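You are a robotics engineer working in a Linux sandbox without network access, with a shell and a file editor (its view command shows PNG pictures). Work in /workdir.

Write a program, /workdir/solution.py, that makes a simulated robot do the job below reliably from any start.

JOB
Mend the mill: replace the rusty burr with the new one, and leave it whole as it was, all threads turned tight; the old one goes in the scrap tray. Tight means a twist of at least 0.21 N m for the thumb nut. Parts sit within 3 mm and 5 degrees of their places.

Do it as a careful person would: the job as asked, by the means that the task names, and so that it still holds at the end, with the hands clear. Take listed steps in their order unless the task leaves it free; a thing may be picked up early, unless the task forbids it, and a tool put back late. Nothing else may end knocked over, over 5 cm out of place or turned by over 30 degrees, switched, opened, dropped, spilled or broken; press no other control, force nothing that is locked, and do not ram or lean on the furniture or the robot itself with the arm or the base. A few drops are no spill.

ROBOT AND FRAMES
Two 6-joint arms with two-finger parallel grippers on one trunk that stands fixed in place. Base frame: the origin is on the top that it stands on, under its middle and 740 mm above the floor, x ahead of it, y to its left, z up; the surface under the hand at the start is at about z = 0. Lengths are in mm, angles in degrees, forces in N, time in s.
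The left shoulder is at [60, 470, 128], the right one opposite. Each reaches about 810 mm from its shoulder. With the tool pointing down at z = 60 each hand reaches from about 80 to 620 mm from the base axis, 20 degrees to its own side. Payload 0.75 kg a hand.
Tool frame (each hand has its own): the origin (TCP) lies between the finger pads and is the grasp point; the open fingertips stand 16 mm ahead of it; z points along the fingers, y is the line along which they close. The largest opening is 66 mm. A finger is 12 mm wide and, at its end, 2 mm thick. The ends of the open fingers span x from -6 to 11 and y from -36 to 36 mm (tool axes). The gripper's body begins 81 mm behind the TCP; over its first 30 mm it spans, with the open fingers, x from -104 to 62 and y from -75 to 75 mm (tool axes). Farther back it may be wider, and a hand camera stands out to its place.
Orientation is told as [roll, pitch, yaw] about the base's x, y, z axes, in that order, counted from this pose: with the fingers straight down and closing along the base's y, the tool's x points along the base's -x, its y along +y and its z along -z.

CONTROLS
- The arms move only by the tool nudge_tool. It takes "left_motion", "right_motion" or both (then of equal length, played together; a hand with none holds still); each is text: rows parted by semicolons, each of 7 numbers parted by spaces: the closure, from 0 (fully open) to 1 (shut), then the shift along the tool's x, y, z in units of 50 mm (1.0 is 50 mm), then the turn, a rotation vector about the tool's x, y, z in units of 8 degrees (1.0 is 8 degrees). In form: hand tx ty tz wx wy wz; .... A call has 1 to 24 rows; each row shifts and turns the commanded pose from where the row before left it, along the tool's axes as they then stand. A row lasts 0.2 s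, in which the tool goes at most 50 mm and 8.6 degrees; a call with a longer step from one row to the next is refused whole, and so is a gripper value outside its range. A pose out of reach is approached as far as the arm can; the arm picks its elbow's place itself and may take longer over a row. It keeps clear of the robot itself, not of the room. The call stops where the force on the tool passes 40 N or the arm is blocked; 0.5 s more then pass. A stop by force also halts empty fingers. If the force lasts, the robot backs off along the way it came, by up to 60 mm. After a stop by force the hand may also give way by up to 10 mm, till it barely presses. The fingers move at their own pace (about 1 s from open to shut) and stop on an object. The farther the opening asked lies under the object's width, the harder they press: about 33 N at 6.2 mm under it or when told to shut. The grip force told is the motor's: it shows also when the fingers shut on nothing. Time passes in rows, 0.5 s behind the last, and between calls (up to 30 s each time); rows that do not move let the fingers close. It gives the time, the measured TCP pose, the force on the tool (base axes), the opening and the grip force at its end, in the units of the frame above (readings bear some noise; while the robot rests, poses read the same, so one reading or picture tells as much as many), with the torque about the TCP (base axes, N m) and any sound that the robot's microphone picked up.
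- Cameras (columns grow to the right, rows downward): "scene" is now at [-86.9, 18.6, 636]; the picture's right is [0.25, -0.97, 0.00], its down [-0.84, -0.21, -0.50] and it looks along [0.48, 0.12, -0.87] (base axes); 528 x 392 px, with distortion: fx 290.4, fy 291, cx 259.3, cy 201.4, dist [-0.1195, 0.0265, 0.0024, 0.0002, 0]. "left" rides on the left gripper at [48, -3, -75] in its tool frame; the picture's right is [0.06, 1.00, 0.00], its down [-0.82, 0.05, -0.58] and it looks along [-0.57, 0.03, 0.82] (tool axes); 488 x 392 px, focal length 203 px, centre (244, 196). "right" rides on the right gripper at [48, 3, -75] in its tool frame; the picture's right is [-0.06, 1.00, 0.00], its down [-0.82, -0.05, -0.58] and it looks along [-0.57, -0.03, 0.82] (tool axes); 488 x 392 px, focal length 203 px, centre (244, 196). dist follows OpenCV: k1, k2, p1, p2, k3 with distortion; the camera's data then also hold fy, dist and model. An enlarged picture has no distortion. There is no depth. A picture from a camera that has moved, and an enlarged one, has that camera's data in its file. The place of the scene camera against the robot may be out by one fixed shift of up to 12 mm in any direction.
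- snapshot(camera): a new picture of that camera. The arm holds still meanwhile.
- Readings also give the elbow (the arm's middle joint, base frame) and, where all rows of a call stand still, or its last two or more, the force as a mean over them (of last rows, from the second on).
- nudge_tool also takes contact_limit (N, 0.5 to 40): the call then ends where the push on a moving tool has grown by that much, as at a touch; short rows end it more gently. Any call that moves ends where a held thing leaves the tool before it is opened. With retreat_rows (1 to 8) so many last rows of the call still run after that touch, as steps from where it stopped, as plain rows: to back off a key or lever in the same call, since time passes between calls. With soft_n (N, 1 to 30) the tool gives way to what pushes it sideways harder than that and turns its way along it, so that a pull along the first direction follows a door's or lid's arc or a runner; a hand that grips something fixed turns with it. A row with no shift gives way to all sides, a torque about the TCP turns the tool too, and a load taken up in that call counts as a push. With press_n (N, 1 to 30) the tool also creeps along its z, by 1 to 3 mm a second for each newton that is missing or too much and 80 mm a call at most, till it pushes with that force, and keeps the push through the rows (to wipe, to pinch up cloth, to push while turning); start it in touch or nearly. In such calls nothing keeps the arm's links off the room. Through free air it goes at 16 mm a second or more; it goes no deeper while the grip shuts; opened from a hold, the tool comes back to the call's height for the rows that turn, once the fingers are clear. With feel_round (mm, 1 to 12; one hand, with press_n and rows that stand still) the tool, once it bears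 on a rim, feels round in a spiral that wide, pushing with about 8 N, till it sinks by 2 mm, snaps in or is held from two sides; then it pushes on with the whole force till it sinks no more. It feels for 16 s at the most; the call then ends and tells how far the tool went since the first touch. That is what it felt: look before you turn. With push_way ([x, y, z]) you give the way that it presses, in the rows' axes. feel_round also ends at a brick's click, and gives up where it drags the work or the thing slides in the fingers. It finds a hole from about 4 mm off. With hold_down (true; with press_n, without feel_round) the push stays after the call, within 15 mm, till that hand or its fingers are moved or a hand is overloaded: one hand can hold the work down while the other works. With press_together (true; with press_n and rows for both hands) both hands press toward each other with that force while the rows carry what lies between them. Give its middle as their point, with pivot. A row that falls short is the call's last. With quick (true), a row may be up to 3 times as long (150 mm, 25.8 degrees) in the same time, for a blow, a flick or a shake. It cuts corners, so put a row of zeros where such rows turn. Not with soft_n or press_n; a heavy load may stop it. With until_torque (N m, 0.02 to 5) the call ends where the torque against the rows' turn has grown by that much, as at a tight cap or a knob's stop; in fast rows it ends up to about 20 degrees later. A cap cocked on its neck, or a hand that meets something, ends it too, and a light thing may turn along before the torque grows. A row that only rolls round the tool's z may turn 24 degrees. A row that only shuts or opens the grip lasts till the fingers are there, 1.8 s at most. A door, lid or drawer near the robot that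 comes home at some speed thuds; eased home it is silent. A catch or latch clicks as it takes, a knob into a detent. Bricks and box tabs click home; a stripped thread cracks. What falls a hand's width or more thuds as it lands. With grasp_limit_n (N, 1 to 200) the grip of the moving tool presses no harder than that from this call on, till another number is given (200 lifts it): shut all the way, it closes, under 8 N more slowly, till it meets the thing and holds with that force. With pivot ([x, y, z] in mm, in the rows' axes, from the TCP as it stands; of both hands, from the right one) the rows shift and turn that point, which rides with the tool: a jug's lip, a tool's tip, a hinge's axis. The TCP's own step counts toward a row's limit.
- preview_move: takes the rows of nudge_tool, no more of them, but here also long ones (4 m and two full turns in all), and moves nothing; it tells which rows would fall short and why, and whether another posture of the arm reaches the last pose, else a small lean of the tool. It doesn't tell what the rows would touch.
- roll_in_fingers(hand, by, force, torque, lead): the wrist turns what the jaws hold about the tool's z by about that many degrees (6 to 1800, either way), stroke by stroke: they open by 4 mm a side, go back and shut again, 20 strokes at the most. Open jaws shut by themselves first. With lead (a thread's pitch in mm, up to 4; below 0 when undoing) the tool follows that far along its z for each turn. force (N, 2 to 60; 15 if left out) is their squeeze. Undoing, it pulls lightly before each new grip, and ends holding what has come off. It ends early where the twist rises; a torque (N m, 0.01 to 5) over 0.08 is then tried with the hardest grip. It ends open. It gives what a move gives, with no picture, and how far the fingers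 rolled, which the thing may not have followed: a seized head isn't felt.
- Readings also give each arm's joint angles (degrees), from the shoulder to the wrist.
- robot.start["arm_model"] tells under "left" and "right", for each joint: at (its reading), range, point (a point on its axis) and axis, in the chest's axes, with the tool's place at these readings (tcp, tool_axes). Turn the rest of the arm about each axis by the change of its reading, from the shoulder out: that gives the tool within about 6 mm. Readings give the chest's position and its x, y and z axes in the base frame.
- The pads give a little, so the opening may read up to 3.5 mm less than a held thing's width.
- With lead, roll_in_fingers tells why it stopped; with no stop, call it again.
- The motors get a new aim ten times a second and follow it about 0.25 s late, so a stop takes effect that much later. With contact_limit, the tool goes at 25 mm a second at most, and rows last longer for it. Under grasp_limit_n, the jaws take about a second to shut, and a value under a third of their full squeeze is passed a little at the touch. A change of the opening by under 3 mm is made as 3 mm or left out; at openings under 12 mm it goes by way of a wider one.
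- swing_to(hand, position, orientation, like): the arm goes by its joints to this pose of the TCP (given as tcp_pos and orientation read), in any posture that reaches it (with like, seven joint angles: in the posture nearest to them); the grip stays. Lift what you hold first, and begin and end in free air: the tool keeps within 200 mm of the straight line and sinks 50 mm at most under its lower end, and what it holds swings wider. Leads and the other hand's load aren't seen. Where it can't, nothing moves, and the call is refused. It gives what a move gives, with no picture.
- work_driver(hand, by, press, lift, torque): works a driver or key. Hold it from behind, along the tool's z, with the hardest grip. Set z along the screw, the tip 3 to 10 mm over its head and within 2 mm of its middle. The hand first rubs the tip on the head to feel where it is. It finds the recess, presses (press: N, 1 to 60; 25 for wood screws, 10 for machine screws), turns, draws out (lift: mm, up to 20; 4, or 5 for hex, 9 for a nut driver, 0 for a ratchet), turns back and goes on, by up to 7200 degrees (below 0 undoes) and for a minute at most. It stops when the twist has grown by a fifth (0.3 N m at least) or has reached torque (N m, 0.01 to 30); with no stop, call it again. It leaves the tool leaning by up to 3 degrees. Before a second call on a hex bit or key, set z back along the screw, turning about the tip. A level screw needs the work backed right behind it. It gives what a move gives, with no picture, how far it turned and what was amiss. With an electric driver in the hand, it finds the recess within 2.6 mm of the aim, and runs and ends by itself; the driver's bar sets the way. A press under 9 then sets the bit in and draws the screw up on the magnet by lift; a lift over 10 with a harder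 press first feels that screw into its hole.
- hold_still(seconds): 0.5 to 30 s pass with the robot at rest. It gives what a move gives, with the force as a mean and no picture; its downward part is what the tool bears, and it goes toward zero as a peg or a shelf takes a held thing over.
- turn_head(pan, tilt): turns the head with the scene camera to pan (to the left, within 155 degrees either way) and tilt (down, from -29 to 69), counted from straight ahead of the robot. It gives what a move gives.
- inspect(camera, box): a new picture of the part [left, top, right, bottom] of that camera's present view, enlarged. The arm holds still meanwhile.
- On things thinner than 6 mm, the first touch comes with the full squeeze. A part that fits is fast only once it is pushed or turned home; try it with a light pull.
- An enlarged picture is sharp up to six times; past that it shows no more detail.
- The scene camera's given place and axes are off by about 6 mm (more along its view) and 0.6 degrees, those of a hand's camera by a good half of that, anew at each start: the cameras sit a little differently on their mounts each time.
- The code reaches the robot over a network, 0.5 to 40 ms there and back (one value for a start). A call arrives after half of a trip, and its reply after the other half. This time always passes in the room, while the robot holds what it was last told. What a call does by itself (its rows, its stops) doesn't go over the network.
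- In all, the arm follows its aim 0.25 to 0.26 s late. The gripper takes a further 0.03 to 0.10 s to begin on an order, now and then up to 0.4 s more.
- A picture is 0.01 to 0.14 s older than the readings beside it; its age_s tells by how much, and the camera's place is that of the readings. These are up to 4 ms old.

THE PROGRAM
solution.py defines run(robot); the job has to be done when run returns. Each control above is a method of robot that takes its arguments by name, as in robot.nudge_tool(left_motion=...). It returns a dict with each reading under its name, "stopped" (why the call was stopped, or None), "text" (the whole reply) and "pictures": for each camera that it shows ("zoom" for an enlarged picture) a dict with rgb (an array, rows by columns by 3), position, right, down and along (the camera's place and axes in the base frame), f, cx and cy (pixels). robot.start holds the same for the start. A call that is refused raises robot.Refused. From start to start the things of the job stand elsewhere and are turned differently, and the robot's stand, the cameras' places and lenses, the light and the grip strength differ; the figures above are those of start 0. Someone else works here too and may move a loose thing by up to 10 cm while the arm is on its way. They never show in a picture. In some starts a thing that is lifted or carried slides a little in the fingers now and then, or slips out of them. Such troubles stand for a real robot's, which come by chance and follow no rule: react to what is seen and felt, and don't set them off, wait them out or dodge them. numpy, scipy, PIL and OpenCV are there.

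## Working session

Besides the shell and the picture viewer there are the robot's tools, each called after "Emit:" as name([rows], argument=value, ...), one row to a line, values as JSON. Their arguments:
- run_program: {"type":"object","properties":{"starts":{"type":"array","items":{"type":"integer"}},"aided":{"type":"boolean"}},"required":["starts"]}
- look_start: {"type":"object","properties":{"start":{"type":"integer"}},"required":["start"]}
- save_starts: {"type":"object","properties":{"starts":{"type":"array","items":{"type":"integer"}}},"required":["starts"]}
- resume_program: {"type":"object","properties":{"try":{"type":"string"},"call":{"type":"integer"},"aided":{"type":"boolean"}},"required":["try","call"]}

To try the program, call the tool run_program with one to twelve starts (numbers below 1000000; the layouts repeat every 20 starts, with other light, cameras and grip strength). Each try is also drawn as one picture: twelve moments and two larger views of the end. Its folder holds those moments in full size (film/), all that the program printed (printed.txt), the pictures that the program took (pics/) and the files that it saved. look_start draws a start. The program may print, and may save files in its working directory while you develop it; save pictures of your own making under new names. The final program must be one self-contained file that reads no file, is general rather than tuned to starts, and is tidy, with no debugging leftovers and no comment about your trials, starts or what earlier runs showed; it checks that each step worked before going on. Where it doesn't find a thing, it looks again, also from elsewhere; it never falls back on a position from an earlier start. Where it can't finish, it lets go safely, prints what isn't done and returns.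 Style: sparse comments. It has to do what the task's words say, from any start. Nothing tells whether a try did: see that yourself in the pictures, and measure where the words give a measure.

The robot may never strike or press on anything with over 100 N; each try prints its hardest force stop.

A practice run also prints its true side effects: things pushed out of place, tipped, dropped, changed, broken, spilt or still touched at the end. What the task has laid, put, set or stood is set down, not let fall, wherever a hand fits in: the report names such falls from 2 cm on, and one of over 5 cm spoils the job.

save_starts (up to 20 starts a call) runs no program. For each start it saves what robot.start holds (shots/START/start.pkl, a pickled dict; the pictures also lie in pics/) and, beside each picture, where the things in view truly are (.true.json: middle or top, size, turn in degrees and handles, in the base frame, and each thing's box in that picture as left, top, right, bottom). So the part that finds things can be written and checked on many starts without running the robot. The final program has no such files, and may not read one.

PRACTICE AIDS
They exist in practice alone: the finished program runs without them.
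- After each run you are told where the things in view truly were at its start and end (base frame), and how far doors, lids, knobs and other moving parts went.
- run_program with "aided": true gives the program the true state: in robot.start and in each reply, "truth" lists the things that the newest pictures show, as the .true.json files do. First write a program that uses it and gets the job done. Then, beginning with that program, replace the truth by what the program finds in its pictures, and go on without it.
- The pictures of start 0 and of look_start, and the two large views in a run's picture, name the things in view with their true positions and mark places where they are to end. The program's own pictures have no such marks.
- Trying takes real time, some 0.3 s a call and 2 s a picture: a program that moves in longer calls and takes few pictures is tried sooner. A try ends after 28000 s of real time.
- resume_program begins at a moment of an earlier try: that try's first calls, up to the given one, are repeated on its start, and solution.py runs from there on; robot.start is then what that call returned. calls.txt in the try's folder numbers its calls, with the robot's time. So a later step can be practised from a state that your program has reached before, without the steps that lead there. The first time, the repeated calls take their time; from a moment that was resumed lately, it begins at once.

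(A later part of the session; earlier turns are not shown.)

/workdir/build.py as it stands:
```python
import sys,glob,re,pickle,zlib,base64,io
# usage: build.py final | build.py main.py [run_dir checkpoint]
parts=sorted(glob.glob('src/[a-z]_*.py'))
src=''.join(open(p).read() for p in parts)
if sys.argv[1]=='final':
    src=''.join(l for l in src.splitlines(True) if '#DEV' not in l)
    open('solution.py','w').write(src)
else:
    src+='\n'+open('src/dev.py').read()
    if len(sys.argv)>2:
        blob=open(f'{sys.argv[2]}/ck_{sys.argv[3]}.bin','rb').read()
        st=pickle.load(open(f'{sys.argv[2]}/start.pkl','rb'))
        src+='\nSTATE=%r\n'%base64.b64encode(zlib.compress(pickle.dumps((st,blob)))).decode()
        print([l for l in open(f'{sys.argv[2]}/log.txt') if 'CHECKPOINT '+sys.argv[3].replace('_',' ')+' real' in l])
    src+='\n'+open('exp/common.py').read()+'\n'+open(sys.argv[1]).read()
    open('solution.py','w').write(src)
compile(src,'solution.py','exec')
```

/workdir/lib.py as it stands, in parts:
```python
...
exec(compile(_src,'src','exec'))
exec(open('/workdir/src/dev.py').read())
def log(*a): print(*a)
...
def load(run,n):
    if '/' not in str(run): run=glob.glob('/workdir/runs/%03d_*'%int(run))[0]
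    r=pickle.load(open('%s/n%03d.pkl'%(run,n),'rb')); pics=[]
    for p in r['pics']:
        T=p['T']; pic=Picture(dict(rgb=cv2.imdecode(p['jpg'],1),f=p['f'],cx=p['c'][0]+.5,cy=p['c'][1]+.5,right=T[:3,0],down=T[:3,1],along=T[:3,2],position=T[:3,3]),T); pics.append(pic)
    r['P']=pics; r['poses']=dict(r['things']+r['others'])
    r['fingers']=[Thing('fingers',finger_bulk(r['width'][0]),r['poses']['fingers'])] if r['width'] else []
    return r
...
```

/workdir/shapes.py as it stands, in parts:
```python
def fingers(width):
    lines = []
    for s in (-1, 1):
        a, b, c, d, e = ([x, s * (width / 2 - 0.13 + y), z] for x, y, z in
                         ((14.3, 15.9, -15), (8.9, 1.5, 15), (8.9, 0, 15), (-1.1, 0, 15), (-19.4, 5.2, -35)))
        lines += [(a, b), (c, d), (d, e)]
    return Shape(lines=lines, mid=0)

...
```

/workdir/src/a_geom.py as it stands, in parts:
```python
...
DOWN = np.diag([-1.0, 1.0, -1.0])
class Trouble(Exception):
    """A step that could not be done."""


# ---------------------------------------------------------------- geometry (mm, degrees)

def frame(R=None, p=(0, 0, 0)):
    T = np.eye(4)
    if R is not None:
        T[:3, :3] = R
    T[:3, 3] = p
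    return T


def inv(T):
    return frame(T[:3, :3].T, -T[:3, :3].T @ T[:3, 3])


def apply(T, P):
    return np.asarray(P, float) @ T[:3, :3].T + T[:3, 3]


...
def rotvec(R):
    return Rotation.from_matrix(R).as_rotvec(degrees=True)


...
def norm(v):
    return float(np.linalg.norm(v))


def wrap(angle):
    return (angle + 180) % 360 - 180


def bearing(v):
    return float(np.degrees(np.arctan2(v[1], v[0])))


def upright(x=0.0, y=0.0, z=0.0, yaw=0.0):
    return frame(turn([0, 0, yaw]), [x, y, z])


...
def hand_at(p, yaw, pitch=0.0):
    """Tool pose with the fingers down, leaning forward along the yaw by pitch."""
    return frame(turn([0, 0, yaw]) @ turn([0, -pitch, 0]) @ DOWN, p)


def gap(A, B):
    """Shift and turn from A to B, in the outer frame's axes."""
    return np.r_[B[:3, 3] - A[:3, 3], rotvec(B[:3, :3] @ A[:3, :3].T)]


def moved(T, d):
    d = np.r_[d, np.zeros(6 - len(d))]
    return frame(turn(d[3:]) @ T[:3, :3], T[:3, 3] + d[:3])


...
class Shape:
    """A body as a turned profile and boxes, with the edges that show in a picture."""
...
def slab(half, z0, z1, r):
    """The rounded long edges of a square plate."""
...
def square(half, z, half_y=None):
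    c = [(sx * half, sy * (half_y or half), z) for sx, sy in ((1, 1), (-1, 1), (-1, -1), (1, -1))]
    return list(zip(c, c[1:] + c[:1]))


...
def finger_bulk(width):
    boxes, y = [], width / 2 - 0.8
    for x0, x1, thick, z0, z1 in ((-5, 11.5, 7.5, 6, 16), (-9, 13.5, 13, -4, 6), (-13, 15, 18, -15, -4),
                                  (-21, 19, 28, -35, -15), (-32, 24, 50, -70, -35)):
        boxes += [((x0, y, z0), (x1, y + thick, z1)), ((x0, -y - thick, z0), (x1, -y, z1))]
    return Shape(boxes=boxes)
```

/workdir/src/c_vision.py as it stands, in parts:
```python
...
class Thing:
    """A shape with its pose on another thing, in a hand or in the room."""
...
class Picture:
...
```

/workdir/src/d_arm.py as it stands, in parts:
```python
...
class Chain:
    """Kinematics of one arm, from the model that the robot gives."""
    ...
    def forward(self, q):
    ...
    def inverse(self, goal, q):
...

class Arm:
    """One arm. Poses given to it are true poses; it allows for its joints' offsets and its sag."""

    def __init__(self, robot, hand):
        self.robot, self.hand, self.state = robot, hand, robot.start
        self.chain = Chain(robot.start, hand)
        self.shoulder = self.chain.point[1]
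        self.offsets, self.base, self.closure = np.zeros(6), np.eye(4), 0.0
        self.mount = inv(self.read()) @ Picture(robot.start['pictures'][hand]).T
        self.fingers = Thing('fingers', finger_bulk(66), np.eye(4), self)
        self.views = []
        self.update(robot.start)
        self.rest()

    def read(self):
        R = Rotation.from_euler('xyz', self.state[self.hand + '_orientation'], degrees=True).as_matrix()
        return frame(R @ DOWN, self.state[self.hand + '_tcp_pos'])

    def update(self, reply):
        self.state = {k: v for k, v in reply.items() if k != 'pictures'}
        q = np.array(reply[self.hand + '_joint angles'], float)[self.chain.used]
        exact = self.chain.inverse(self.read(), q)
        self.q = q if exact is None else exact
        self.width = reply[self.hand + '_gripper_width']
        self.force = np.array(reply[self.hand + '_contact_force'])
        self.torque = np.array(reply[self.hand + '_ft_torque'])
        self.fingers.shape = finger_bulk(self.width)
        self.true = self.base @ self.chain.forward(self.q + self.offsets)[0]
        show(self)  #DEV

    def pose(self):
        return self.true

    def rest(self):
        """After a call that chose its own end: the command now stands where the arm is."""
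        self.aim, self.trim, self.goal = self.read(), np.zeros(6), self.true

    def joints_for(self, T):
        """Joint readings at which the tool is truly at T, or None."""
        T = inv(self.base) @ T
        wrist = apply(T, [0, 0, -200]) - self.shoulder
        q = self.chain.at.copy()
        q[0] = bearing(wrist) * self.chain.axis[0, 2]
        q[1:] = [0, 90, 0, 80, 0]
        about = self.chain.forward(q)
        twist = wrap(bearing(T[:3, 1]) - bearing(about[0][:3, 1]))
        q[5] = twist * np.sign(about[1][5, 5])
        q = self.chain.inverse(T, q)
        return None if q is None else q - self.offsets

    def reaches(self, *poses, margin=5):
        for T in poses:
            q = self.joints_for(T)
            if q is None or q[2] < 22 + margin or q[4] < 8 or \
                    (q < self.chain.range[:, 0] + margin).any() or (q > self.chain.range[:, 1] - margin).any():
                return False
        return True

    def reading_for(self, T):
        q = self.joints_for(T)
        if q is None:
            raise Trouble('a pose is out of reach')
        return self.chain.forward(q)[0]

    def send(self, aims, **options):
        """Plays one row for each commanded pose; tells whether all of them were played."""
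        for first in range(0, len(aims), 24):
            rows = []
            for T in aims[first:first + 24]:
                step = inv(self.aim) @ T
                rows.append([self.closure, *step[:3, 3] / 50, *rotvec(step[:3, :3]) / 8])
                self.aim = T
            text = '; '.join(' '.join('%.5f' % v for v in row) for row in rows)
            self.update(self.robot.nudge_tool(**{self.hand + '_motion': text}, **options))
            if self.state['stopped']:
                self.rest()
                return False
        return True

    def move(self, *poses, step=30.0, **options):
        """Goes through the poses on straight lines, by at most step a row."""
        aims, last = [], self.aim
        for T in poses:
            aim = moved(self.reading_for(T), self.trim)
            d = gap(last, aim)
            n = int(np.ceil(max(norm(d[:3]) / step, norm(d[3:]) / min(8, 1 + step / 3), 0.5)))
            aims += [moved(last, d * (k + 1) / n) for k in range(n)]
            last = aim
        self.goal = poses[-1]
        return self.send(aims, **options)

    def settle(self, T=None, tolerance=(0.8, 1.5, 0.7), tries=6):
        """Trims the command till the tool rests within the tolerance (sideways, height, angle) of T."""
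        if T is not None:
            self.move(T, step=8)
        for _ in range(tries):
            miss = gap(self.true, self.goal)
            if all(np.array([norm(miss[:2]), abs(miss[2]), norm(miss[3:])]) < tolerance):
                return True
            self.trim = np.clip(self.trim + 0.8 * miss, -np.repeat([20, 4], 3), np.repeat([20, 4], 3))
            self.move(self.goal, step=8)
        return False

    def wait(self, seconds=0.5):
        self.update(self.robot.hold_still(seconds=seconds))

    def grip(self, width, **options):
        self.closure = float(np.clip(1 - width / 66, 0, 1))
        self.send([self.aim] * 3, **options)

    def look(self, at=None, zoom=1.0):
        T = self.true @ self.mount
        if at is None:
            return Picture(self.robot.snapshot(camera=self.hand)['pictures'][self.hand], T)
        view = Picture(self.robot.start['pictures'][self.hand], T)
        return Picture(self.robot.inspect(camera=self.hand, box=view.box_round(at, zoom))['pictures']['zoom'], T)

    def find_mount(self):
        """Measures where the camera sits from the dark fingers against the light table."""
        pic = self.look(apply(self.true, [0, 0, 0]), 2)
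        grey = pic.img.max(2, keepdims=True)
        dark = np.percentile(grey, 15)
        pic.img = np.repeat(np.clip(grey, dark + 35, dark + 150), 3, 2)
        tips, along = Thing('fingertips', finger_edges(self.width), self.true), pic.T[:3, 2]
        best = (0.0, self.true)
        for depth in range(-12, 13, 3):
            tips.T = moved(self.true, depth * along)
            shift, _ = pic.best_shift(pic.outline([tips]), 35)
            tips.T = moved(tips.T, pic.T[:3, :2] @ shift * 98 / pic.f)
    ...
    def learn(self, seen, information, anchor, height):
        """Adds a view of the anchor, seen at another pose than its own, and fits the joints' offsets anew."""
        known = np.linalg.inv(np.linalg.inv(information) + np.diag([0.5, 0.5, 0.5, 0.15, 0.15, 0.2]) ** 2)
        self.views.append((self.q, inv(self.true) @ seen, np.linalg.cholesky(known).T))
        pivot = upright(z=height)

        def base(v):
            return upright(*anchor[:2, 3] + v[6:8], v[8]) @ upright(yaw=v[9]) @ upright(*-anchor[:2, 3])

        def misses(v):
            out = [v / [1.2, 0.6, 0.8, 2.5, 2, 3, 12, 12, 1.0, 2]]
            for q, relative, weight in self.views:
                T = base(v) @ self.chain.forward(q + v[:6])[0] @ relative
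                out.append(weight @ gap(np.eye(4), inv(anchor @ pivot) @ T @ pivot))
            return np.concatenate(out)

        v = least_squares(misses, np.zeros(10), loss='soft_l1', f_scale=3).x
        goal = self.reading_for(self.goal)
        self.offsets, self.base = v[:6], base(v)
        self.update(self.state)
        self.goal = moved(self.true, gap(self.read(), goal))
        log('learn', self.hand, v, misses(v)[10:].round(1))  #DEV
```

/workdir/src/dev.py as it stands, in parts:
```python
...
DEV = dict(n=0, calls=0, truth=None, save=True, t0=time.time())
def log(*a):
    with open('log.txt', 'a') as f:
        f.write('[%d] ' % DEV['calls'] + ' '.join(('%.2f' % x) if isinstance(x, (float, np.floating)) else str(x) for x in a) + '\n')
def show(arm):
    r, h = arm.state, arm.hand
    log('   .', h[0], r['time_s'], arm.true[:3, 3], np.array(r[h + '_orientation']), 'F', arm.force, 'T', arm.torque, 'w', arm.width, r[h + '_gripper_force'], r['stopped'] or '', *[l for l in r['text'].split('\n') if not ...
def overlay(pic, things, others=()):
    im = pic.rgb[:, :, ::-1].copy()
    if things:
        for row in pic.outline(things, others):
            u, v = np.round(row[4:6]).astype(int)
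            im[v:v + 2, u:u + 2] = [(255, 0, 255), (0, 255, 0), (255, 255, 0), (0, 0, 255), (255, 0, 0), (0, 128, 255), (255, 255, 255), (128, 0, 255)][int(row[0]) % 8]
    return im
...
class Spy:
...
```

View /workdir/pics/m.png

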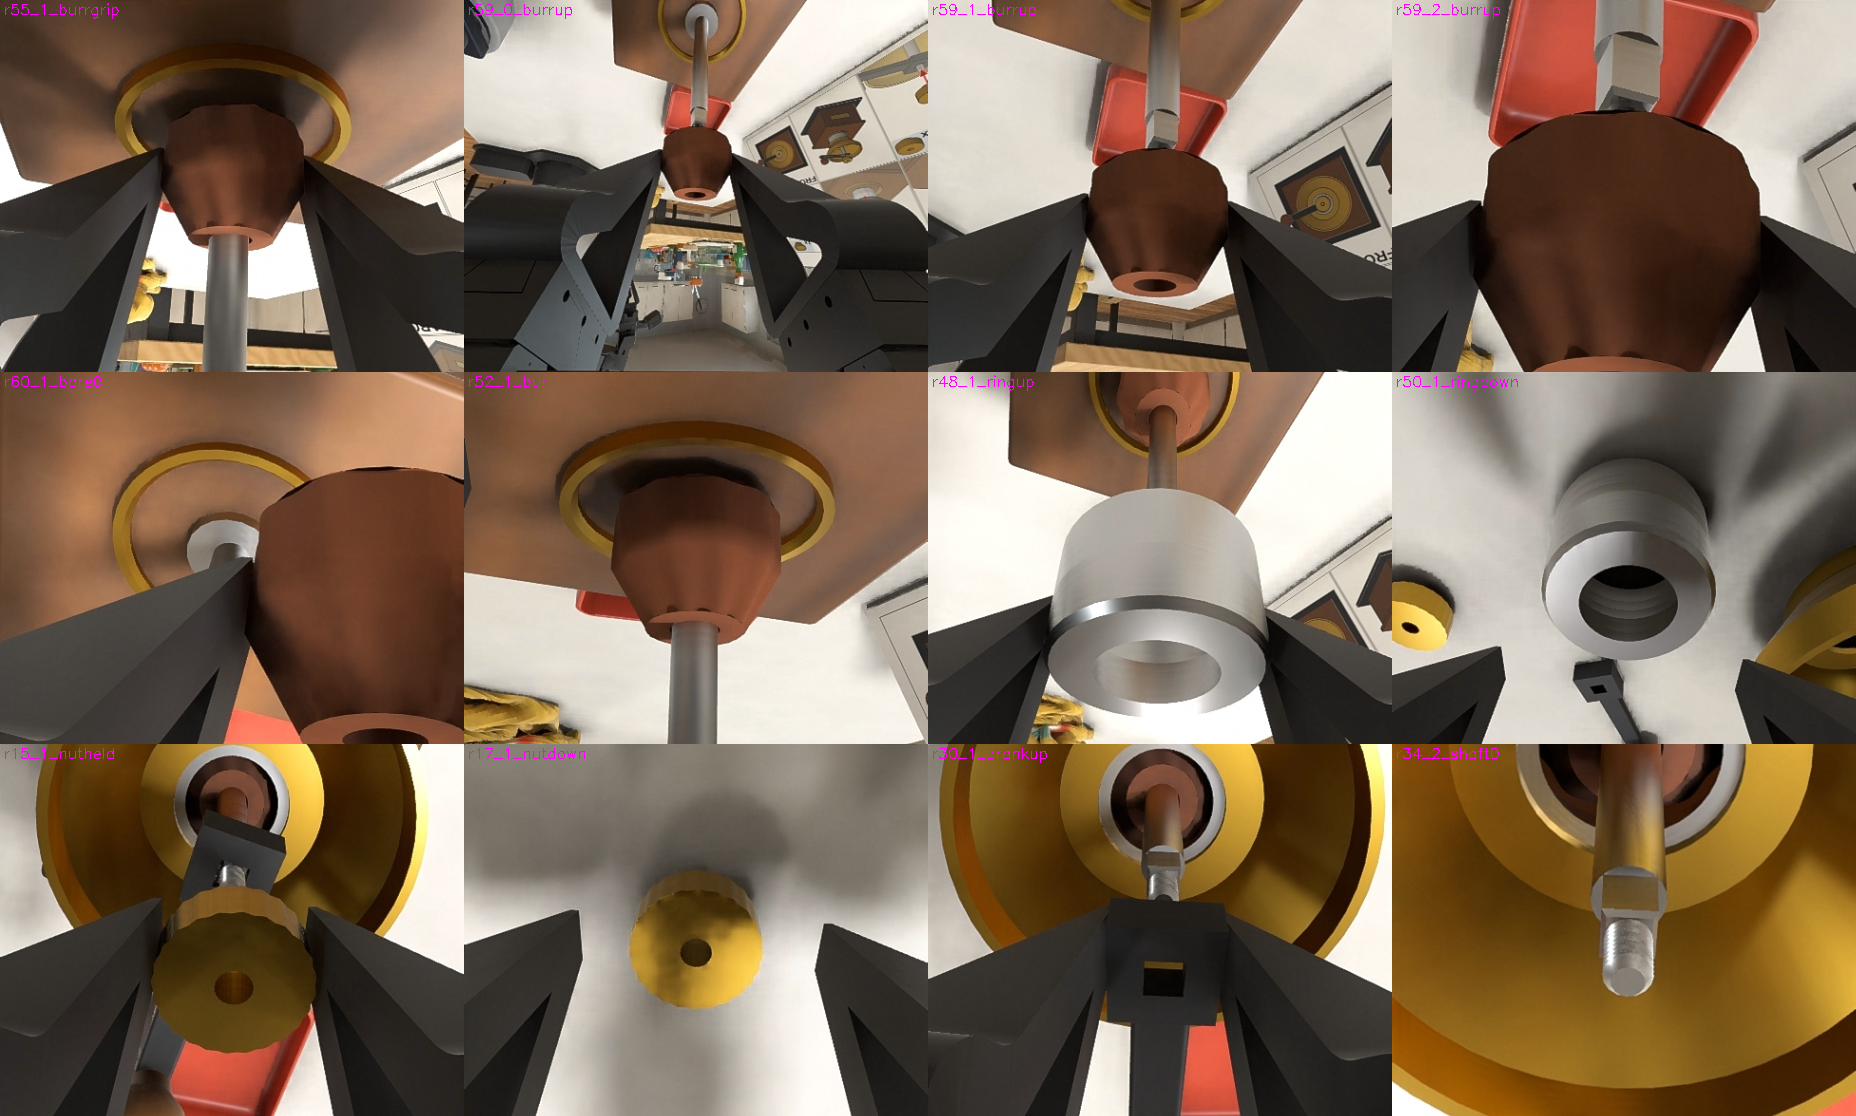

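```bash
cd /workdir && python3 geo3.py | tr '\n' ';'; echo; python3 geo4.py | tr '\n' ';'; echo; grep -h -i "stop\|contact" runs/016_start0/log.txt | head -5; sed -n 1,12p runs/016_start0/calls.txt | cut -c1-200; python3 - <<'E'
import pickle,numpy as np
for s in (0,5):
    st=pickle.load(open(f'shots/{s}/start.pkl','rb'))
    print(st.keys() if s==0 else '')
    print(st['arm_model']['right'])
E
```

```text
match 0.7478200223171246;so 31.53 +- 0.03;si 28.98 +- 0.03;sz 97.00 +- 0.03;cr 11.92 +- 0.13;cz 97.05 +- 0.38;shr 4.99 +- 0.01;sq 3.52 +- 0.02;sqz0 178.13 +- 0.05;sqz1 188.17 +- 0.05;sqz2 187.50 +- 1.00;tr 2.85 +- 0.04;tip 2.95 +- 0.04;rr 27.02 +- 0.04;rc 25.55 +- 0.04;rcz 31.97 +- 0.08;ri 15.31 +- 0.04;br 18.67 +- 0.05;bz 14.26 +- 0.21;bz0 0.30 +- 0.06;bt 10.79 +- 0.04;bh 5.42 +- 0.06;ring.0 -1.35 +- 0.07;ring.1 0.47 +- 0.04;burr.0 -0.31 +- 0.06;burr.1 0.01 +- 0.03;
match 0.7451850328863002;h 10.33 +- 0.01;hole 2.74 +- 0.05;bw 5.86 +- 0.02;b0 5.02 +- 0.07;b1 5.03 +- 0.07;bl 92.00 +- 1.50;kx 82.28 +- 0.16;k0 5.59 +- 0.24;k1 12.94 +- 0.07;kz1 20.27 +- 0.37;kz2 31.65 +- 0.23;kt 8.00 +- 1.50;crank.0 0.26 +- 0.04;crank.1 -0.16 +- 0.04;crank.2 0.34 +- 0.05;crank.3 0.26 +- 0.12;crank.4 0.08 +- 0.13;crank.5 -0.08 +- 0.13;
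[204]    . l 233.80 [301.38 641.24  49.83] [-2.6  3.5 36.9] F [1.3 0.9 0.8] T [ 0.18 -0.31  0.04] w 2.40 33.10 stopped in row 8 (left hand): the force on the tool changed by as much as was asked; the commanded pose now lies on the row's line, as far along as the tool got stopped in row 8 (left hand): the force on the tool changed by as much as was asked; the commanded pose now lies on the row's line, as far along as the tool got
[247]    . l 278.20 [330.27 496.55  26.35] [ -3.6 -21.   18.5] F [ 1.1  0.1 -3.4] T [ 0.1  -0.4  -0.07] w 52.00 33.30 stopped in row 8 (left hand): the force on the tool changed by as much as was asked; the commanded pose now lies on the row's line, as far along as the tool got stopped in row 8 (left hand): the force on the tool changed by as much as was asked; the commanded pose now lies on the row's line, as far along as the tool got
1 1.9 s nudge_tool
2 2.0 s inspect
3 4.4 s nudge_tool
4 5.4 s hold_still
5 5.4 s snapshot
6 5.6 s inspect
7 7.3 s nudge_tool
8 8.3 s hold_still
9 8.3 s snapshot
10 8.5 s inspect
11 10.0 s nudge_tool
12 11.6 s nudge_tool
dict_keys(['stopped', 'text', 'time_s', 'left_tcp_pos', 'left_orientation', 'left_contact_force', 'left_ft_torque', 'left_gripper_width', 'left_gripper_force', 'left_joint angles', 'left_elbow', 'right_tcp_pos', 'right_orientation', 'right_contact_force', 'right_ft_torque', 'right_gripper_width', 'right_gripper_force', 'right_joint angles', 'right_elbow', 'chest position', 'chest axes', 'head pan, tilt', 'pictures', 'arm_model'])
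{'at': [0.01, -19.1, 0.0, 90.87, -0.05, 108.92, -0.16], 'range': [[-175.0, 175.0], [-104.0, 70.0], [0.0, 0.0], [2.0, 178.0], [-175.0, 175.0], [-105.0, 126.0], [-175.0, 175.0]], 'point': [[60.0, -470.0, -48.0], [60.0, -470.0, 0.0], [60.0, -470.0, 0.0], [18.1, -470.0, 303.0], [208.1, -470.0, 365.6], [303.1, -469.9, 396.8], [301.8, -470.0, 292.1]], 'axis': [[0.0, 0.0, 1.0], [-0.0003, 1.0, 0.0], [0.0, 0.0, 0.0], [-0.0003, 1.0, 0.0], [0.9498, 0.0002, 0.3128], [0.0, 1.0, -0.0009], [-0.0122, -0.0009, -0.9999]], 'slides': [False, False, False, False, False, False, False], 'tcp': [300.7, -470.1, 197.1], 'tool_axes': [[-0.9999, -0.002, 0.0114], [-0.002, 1.0, -0.0009], [-0.0114, -0.0009, -0.9999]]}

{'at': [60.64, 26.07, 0.0, 32.7, 0.02, 122.12, 60.33], 'range': [[-175.0, 175.0], [-104.0, 70.0], [0.0, 0.0], [2.0, 178.0], [-175.0, 175.0], [-105.0, 126.0], [-175.0, 175.0]], 'point': [[60.0, -470.0, -48.0], [60.0, -470.0, 0.0], [60.0, -470.0, 0.0], [150.9, -308.5, 243.4], [234.7, -159.5, 347.1], [276.7, -84.9, 398.9], [275.8, -86.3, 294.2]], 'axis': [[0.0, 0.0, 1.0], [-0.8715, 0.4904, 0.0], [0.0, 0.0, 0.0], [-0.8715, 0.4904, 0.0], [0.4193, 0.7452, 0.5185], [-0.8716, 0.4902, 0.0004], [-0.0079, -0.0133, -0.9999]], 'slides': [False, False, False, False, False, False, False], 'tcp': [275.2, -87.6, 199.2], 'tool_axes': [[-1.0, -0.0048, 0.0072], [-0.0049, 0.9999, -0.0133], [-0.0071, -0.0133, -0.9999]]}
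```

```bash
cd /workdir && python3 - <<'E'
import pickle,json,numpy as np
for s in range(20):
    st=pickle.load(open(f'shots/{s}/start.pkl','rb'))
    T={t['name']:t for t in json.load(open(f'shots/{s}/pics/000_scene.true.json'))['things']}
    m=T['coffee mill'];b=T['new burr'];bo=T['spare part board'];tr=T['mill scrap'];lf=T['coffee mill leaflet']
    print(s,'mill',m['centre'][:2],m['yaw'],'burr',b['centre'],b['tilt'],'board',bo['centre'][:2],'tray',tr['top'][:2],tr['yaw'],'leaf',lf['centre'][:2],lf['yaw'],'L',np.round(st['left_tcp_pos']),'R',np.round(st['right_tcp_pos']),st['head pan, tilt'],np.round(st['pictures']['scene']['position']),round(st['pictures']['scene']['f']))
E
```

```text
0 mill [216.0, 131.0] -82.0 burr [223.0, 348.0, 23.0] 0 board [252.0, 314.0] tray [301.0, -48.0] -77.0 leaf [548.0, 131.0] -95.0 L [301. 292. 353.] R [ 301. -470.  325.] [14.2, 60.1] [-87.  19. 636.] 290
1 mill [260.0, 131.0] -114.0 burr [224.0, 358.0, 20.0] 24 board [255.0, 306.0] tray [307.0, -73.0] -74.0 leaf [514.0, 192.0] -94.0 L [298. 293. 328.] R [ 301. -470.  325.] [15.4, 52.8] [-78.  23. 646.] 272
2 mill [195.0, -5.0] -64.0 burr [351.0, 196.0, 20.0] 21 board [294.0, 220.0] tray [315.0, -190.0] -90.0 leaf [577.0, 3.0] -102.0 L [300. 470. 324.] R [ 304. -179.  329.] [10.8, 67.1] [-96.  12. 627.] 286
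3 mill [317.0, 96.0] -74.0 burr [256.0, 286.0, 23.0] 0 board [295.0, 320.0] tray [326.0, -88.0] -94.0 leaf [595.0, 24.0] -83.0 L [302. 183. 328.] R [ 301. -470.  325.] [26.4, 58.0] [-90.  35. 639.] 249
4 mill [208.0, -21.0] -67.0 burr [292.0, 152.0, 23.0] 0 board [295.0, 170.0] tray [340.0, -211.0] -71.0 leaf [556.0, -159.0] -96.0 L [300. 470. 325.] R [ 285. -209.  328.] [9.8, 65.8] [-94.  12. 629.] 285
5 mill [180.0, 75.0] -95.0 burr [229.0, 230.0, 23.0] 0 board [264.0, 236.0] tray [248.0, -124.0] -95.0 leaf [525.0, -85.0] -101.0 L [258. 130. 328.] R [275. -88. 327.] [2.9, 60.6] [-85.   4. 635.] 242
6 mill [238.0, -47.0] -139.0 burr [305.0, 114.0, 20.0] 22 board [296.0, 168.0] tray [312.0, -239.0] -91.0 leaf [532.0, 14.0] -86.0 L [300. 470. 325.] R [ 282. -212.  328.] [-12.5, 63.6] [-91. -15. 632.] 321
7 mill [304.0, -29.0] -83.0 burr [264.0, 202.0, 20.0] 20 board [325.0, 210.0] tray [315.0, -190.0] -90.0 leaf [537.0, -29.0] -96.0 L [300. 471. 325.] R [ 301. -185.  328.] [-5.0, 61.2] [-86.  -6. 634.] 318
8 mill [229.0, 107.0] -98.0 burr [222.0, 277.0, 23.0] 0 board [245.0, 320.0] tray [291.0, -74.0] -71.0 leaf [526.0, 169.0] -88.0 L [294. 198. 328.] R [ 301. -470.  325.] [17.6, 66.4] [-97.  20. 628.] 278
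9 mill [303.0, 64.0] -69.0 burr [244.0, 222.0, 14.0] 0 board [349.0, 251.0] tray [340.0, -139.0] -94.0 leaf [550.0, -40.0] -85.0 L [267. 112. 328.] R [272. -97. 327.] [7.2, 54.9] [-78.  10. 643.] 241
10 mill [180.0, 54.0] -61.0 burr [306.0, 306.0, 23.0] 0 board [297.0, 264.0] tray [331.0, -135.0] -88.0 leaf [550.0, 47.0] -78.0 L [262. 121. 328.] R [271. -99. 327.] [15.3, 66.7] [-97.  17. 628.] 321Traceback (most recent call last):
  File "<stdin>", line 5, in <module>
KeyError: 'coffee mill leaflet'
```

```bash
cd /workdir && cp -r src src_old1 && cat > src/b_shapes.py <<'E'


def box_edges(low, high):
    corner = lambda *k: [(low, high)[side][axis] for axis, side in enumerate(k)]
    return [(corner(*np.insert(k, axis, 0)), corner(*np.insert(k, axis, 1)))
            for axis in range(3) for k in ((0, 0), (0, 1), (1, 0), (1, 1))]


HUB, BAR = ((-10.3, -10.3, 0), (10.3, 10.3, 10)), ((10.3, -5.9, 0), (88, 5.9, 5))
MILL = Shape(profile=[(31.5, 93), (31.5, 97), (29, 97), (29, 93), (12, 93), (12, 97), (5, 97)],
             boxes=[((-74, -74, 0), (74, 74, 9)), ((-57, -57, 0), (57, 57, 86)), ((-62, -62, 86), (62, 62, 92))],
             circles=[(31.5, 97), (31.5, 93), (29, 97), (29, 93), (12, 97)],
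             rods=slab(75, 0, 10, 3) + slab(63, 85, 93, 3), mid=90)
SHAFT = Shape(profile=[(5, 97), (5, 178), (2.9, 178), (2.9, 197), (1.9, 198), (0, 198)],
              boxes=[((-3.3, -3.3, 178), (3.3, 3.3, 187.8))], circles=[(5, 178), (1.9, 198)],
              sides=[(5, 100, 5, 178), (2.85, 189, 2.85, 196.5)],
              lines=box_edges((-3.5, -3.5, 178), (3.5, 3.5, 188)), mid=170)
BURR = Shape(profile=[(5.45, 0), (18.6, 0), (18.6, 14.2), (10.8, 28), (5.45, 28), (5.45, 0)],
             circles=[(18.6, 0.2), (10.8, 28), (5.45, 28), (5.45, 0)],
             sides=[(18.6, 1, 18.6, 14), (18.6, 14.2, 10.8, 28)], mid=14)
RING = Shape(profile=[(21, 0), (27, 0), (27, 32), (25.5, 34), (15.3, 34), (15.3, 28), (21, 0)],
             circles=[(27, 32), (25.5, 34), (15.3, 34), (27, 0)], sides=[(27, 1, 27, 32)], mid=25)
HOPPER = Shape(profile=[(28, 8), (28, 0), (30.6, 0), (30.6, 8), (52, 37), (52, 51), (49, 51), (49, 37),
                        (30.5, 8.1), (19, 8.1)],
               circles=[(52, 51), (49, 51), (52, 37), (49, 37), (30.5, 8.1), (19, 8.1), (30.6, 0), (30.6, 8)],
               sides=[(52, 37, 52, 51), (30.6, 8, 52, 37), (30.6, 0, 30.6, 8)], mid=35)
CRANK = Shape(boxes=[HUB, BAR, ((73, -9, 12), (91, 9, 34))], circles=[(12.9, 31.6, 82.3)],
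              lines=box_edges(*HUB) + box_edges(*BAR)[:4] + square(3.75, 10),
              sides=[(5.6, 6, 12.9, 20.3, 82.3), (12.9, 20.3, 12.9, 31.6, 82.3)], mid=5)
NUT = Shape(profile=[(3.2, 0), (8, 0), (8, 5), (13.9, 5), (13.9, 16), (3.2, 16), (3.2, 0)],
            circles=[(13.9, 16), (3.2, 16), (13.9, 5), (8, 0), (3.2, 0)],
            sides=[(13.9, 5, 13.9, 16), (8, 0, 8, 5)], mid=12)
E
python3 - <<'E'
s=open('/workdir/src/d_arm.py').read()
head=s[:s.index('class Arm:')]
tail=s[s.index('    def look(self'):]
arm='''class Arm:
    """One arm. Poses given to it are true poses; it allows for its joints' offsets, sag and friction."""

    def __init__(self, robot, hand):
        self.robot, self.hand = robot, hand
        self.chain = Chain(robot.start, hand)
        self.shoulder = self.chain.point[1]
        self.offsets, self.base, self.closure, self.views = np.zeros(6), np.eye(4), 0.0, []
        self.lag = np.c_[np.zeros(6), [0.15, 0.42, 0.42, 0.15, 0.25, 0.15]]
        self.doubt = np.tile(np.diag([0.7, 0.08]) ** 2, (6, 1, 1))
        self.fingers = Thing('fingers', None, np.eye(4), self)
        self.update(robot.start)
        self.rest()
        self.mount = inv(self.read) @ Picture(robot.start['pictures'][hand]).T

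    def update(self, reply):
        self.state = {k: v for k, v in reply.items() if k != 'pictures'}
        R = Rotation.from_euler('xyz', reply[self.hand + '_orientation'], degrees=True).as_matrix()
        self.read = frame(R @ DOWN, reply[self.hand + '_tcp_pos'])
        q = np.array(reply[self.hand + '_joint angles'], float)[self.chain.used]
        exact = self.chain.inverse(self.read, q)
        self.q = q if exact is None else exact
        self.true = self.base @ self.chain.forward(self.q + self.offsets)[0]
        self.width = reply[self.hand + '_gripper_width']
        self.fingers.shape = finger_bulk(self.width)
        self.force = np.array(reply[self.hand + '_contact_force'])
        self.twist = float(np.array(reply[self.hand + '_ft_torque']) @ self.read[:3, 2])
        show(self)  #DEV

    def pose(self):
        return self.true

    def rest(self):
        """After a call that chose its own end, the command stands where the arm is."""
        self.aim, self.goal, self.side = self.read, self.true, np.zeros(6)

    def azimuth(self, p):
        return bearing(p[:2] - self.shoulder[:2])

    def joints_for(self, T, near=None):
        """Joint readings at which the tool is truly at T, or None."""
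        T = inv(self.base) @ T
        if near is None:
            near = np.array([self.azimuth(apply(T, [0, 0, -200])), 0, 90, 0, 80, 0])
            near[5] = wrap(near[0] - bearing(T[:3, 1]) + 90)
        q = self.chain.inverse(T, near + self.offsets)
        return None if q is None else q - self.offsets

    def reaches(self, *poses, margin=4):
        low, high = np.maximum(self.chain.range[:, 0], [-180, -180, 22, -85, 8, -180]), self.chain.range[:, 1]
        for T in poses:
            q = self.joints_for(T)
            if q is None or (q < low + margin).any() or (q > high - margin).any() or q[3] > 85:
                return False
        return True

    def send(self, aims, **options):
        """Plays a row for each commanded pose; tells whether all of them were played."""
        rows = []
        for T in aims:
            step = inv(self.aim) @ T
            rows.append([self.closure, *step[:3, 3] / 50, *rotvec(step[:3, :3]) / 8])
            self.aim = T
        for first in range(0, len(rows), 24):
            text = '; '.join(' '.join('%.5f' % v for v in row) for row in rows[first:first + 24])
            try:
                self.update(self.robot.nudge_tool(**{self.hand + '_motion': text}, **options))
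            except self.robot.Refused as refusal:
                raise Trouble('a move was refused: %s' % refusal)
            if self.state['stopped']:
                self.rest()
                return False
        return True

    def move(self, *poses, step=35.0, free=True):
        """Goes through the poses on straight lines. A free move also teaches it the joints' lag."""
        aims, last, q, side = [], self.true, self.q, self.side
        for end in poses:
            d = gap(last, end)
            rows = max(norm(d[:3]) / step, norm(d[3:]) / min(5.5, 1 + step / 4))
            n = int(np.ceil(1.5 * rows)) if rows > 1 else 1
            for t in np.arange(1, n + 1) / n:
                ahead = self.joints_for(moved(last, d * t * t * (3 - 2 * t)), q)
                if ahead is None:
                    raise Trouble('a pose is out of reach')
                side, q = np.where(np.abs(ahead - q) > 0.015, np.sign(ahead - q), side), ahead
                aims.append(self.chain.forward(q + self.lag[:, 0] + self.lag[:, 1] * side)[0])
            last = end
        self.goal, self.side = last, side
        self.doubt[:, 0, 0] += 0.03 ** 2 + (0.01 * np.abs(q - self.q).max()) ** 2
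        if not self.send(aims + aims[-1:]):
            raise (Slip if 'left the tool' in self.state['stopped'] else Trouble)(self.state['stopped'])
        log('   miss', self.miss(), 'lag', self.lag.T.ravel(), free)  #DEV
        for lag, doubt, way, short in zip(self.lag, self.doubt, side, q - self.q) if free else ():
            h = np.array([1, way])
            gain = doubt @ h / (h @ doubt @ h + 0.04 ** 2)
            lag[:] = np.clip(lag + gain * short, [-3, 0.03], [3, 0.9])
            doubt -= np.outer(gain, h @ doubt)

    def miss(self):
        return gap(self.goal, self.true)

    def settle(self, T, within=0.5, tries=6, step=10.0):
        """Moves to T and trims till the tool rests that near to it."""
        for _ in range(tries):
            self.move(T, step=step)
            miss = self.miss()
            if max(norm(miss[:2]), abs(miss[2]) / 2, norm(miss[3:])) < within:
                break

    def roll(self, by, advance=0.0, rate=24.0, **options):
        """Turns about the tool's z while it goes on along it."""
        n, start = int(np.ceil(abs(by) / rate)), self.aim
        self.goal = self.goal @ upright(0, 0, advance, by)
        return self.send([start @ upright(0, 0, advance * t, by * t) for t in np.arange(1, n + 1) / n], **options)

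    def grip(self, width, **options):
        self.closure = float(np.clip(1 - width / 66, 0, 1))
        self.send([self.aim] * 2, **options)

'''
tail=tail.replace('''        goal = self.reading_for(self.goal)
        self.offsets, self.base = v[:6], base(v)
        self.update(self.state)
        self.goal = moved(self.true, gap(self.read(), goal))
''','''        self.offsets, self.base = v[:6], base(v)
        self.update(self.state)
        self.goal = self.true
''')
open('/workdir/src/d_arm.py','w').write(head+arm+tail)
g=open('/workdir/src/a_geom.py').read()
g=g.replace('''    """A step that could not be done."""
''','''    """A step that could not be done."""


class Slip(Trouble):
    """A part is no longer in the fingers."""
''')
open('/workdir/src/a_geom.py','w').write(g)
d=open('/workdir/src/dev.py').read()
import re
a=d.index('def show'); b=d.index('def overlay')
d=d[:a]+'''def show(arm):
    r, h = arm.state, arm.hand
    log('   .', h[0], r['time_s'], arm.true[:3, 3], np.array(r[h + '_orientation']), 'F', arm.force, 'tw %.2f' % arm.twist, 'w', arm.width, r[h + '_gripper_force'], *[l[:230] for l in r['text'].split('\\n') if l and not l.startswith(('left_', 'right_', 'chest', 'head', 'time'))])
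'''+d[b:]
open('/workdir/src/dev.py','w').write(d)
E
cat > exp/common.py <<'E'
E
cat > exp/f1.py <<'E'
def run(robot):
    robot=Spy(robot); rng=np.random.default_rng(0)
    for hand,s in (('left',1),('right',-1)):
        a=Arm(robot,hand)
        a.move(hand_at([300,470*s,300],0))
        for p,pitch in (([250,150*s,300],0),([230,100*s,280],35)):
            p=np.array(p,float); T=hand_at(p,a.azimuth(p),pitch)
            log('far',a.reaches(T)); a.move(T)
            for k in range(8):
                log('small'); d=rng.normal(size=3)*[1,1,1] if k%2 else rng.normal(size=3)*[2,2,10]
                T=moved(T,d); a.settle(T,0.4)
            for k in range(5):
                T=moved(T,[0,0,-4]); a.move(T,step=4,free=False)
        a.move(hand_at([300,470*s,300],0))
E
python3 build.py exp/f1.py
```

```text
(no output)
```

Emit:
run_program(starts=[3])

```text
start 3: the program ran to its end; ended at 190 s after 177 calls; force stops 0; side effects: none; picture: runs/021_start3/film.png
truly, at the start (base frame, mm): coffee mill middle [317.0, 96.0, 99.0], turned -74.0 degrees; new burr middle [256.0, 286.0, 23.0], turned -53.0 degrees; ring burr middle [317.0, 96.0, 110.0], turned -74.0 degrees; bean hopper middle [317.0, 96.0, 145.0], turned -74.0 degrees; mill crank middle [328.0, 55.0, 196.0], turned -74.0 degrees; thumb nut middle [317.0, 96.0, 196.0], turned -74.0 degrees; rusty burr middle [317.0, 96.0, 111.0], turned -74.0 degrees; mill scrap top [326.0, -88.0, 4.0], turned -94.0 degrees; small yellow t-shirt middle [348.0, -461.0, 32.0], its own corners (two of the hem, then the upper outer ends) [[269.0, -465.0, 1.0], [341.0, -457.0, 1.0], [397.0, -559.0, 1.0], [293.0, -384.0, 1.0]], the middle of its top edge [432.0, -484.0, 5.0], 21% lying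 open; spare part board middle [295.0, 320.0, 5.0], turned -90.0 degrees; coffee mill leaflet middle [595.0, 24.0, 133.0], turned -83.0 degrees; scrap tray middle [326.0, -88.0, 12.0], turned -94.0 degrees
truly, at the end (base frame, mm): coffee mill middle [317.0, 96.0, 99.0], turned -74.0 degrees; new burr middle [256.0, 286.0, 23.0], turned -53.0 degrees; ring burr middle [317.0, 96.0, 110.0], turned -74.0 degrees; bean hopper middle [317.0, 96.0, 145.0], turned -74.0 degrees; mill crank middle [328.0, 55.0, 196.0], turned -74.0 degrees; thumb nut middle [317.0, 96.0, 196.0], turned -74.0 degrees; rusty burr middle [317.0, 96.0, 111.0], turned -74.0 degrees; mill scrap top [326.0, -88.0, 4.0], turned -94.0 degrees; small yellow t-shirt middle [348.0, -461.0, 32.0], its own corners (two of the hem, then the upper outer ends) [[269.0, -465.0, 1.0], [341.0, -457.0, 1.0], [397.0, -559.0, 1.0], [293.0, -384.0, 1.0]], the middle of its top edge [432.0, -484.0, 5.0], 21% lying open; spare part board middle [295.0, 320.0, 5.0], turned -90.0 degrees
```

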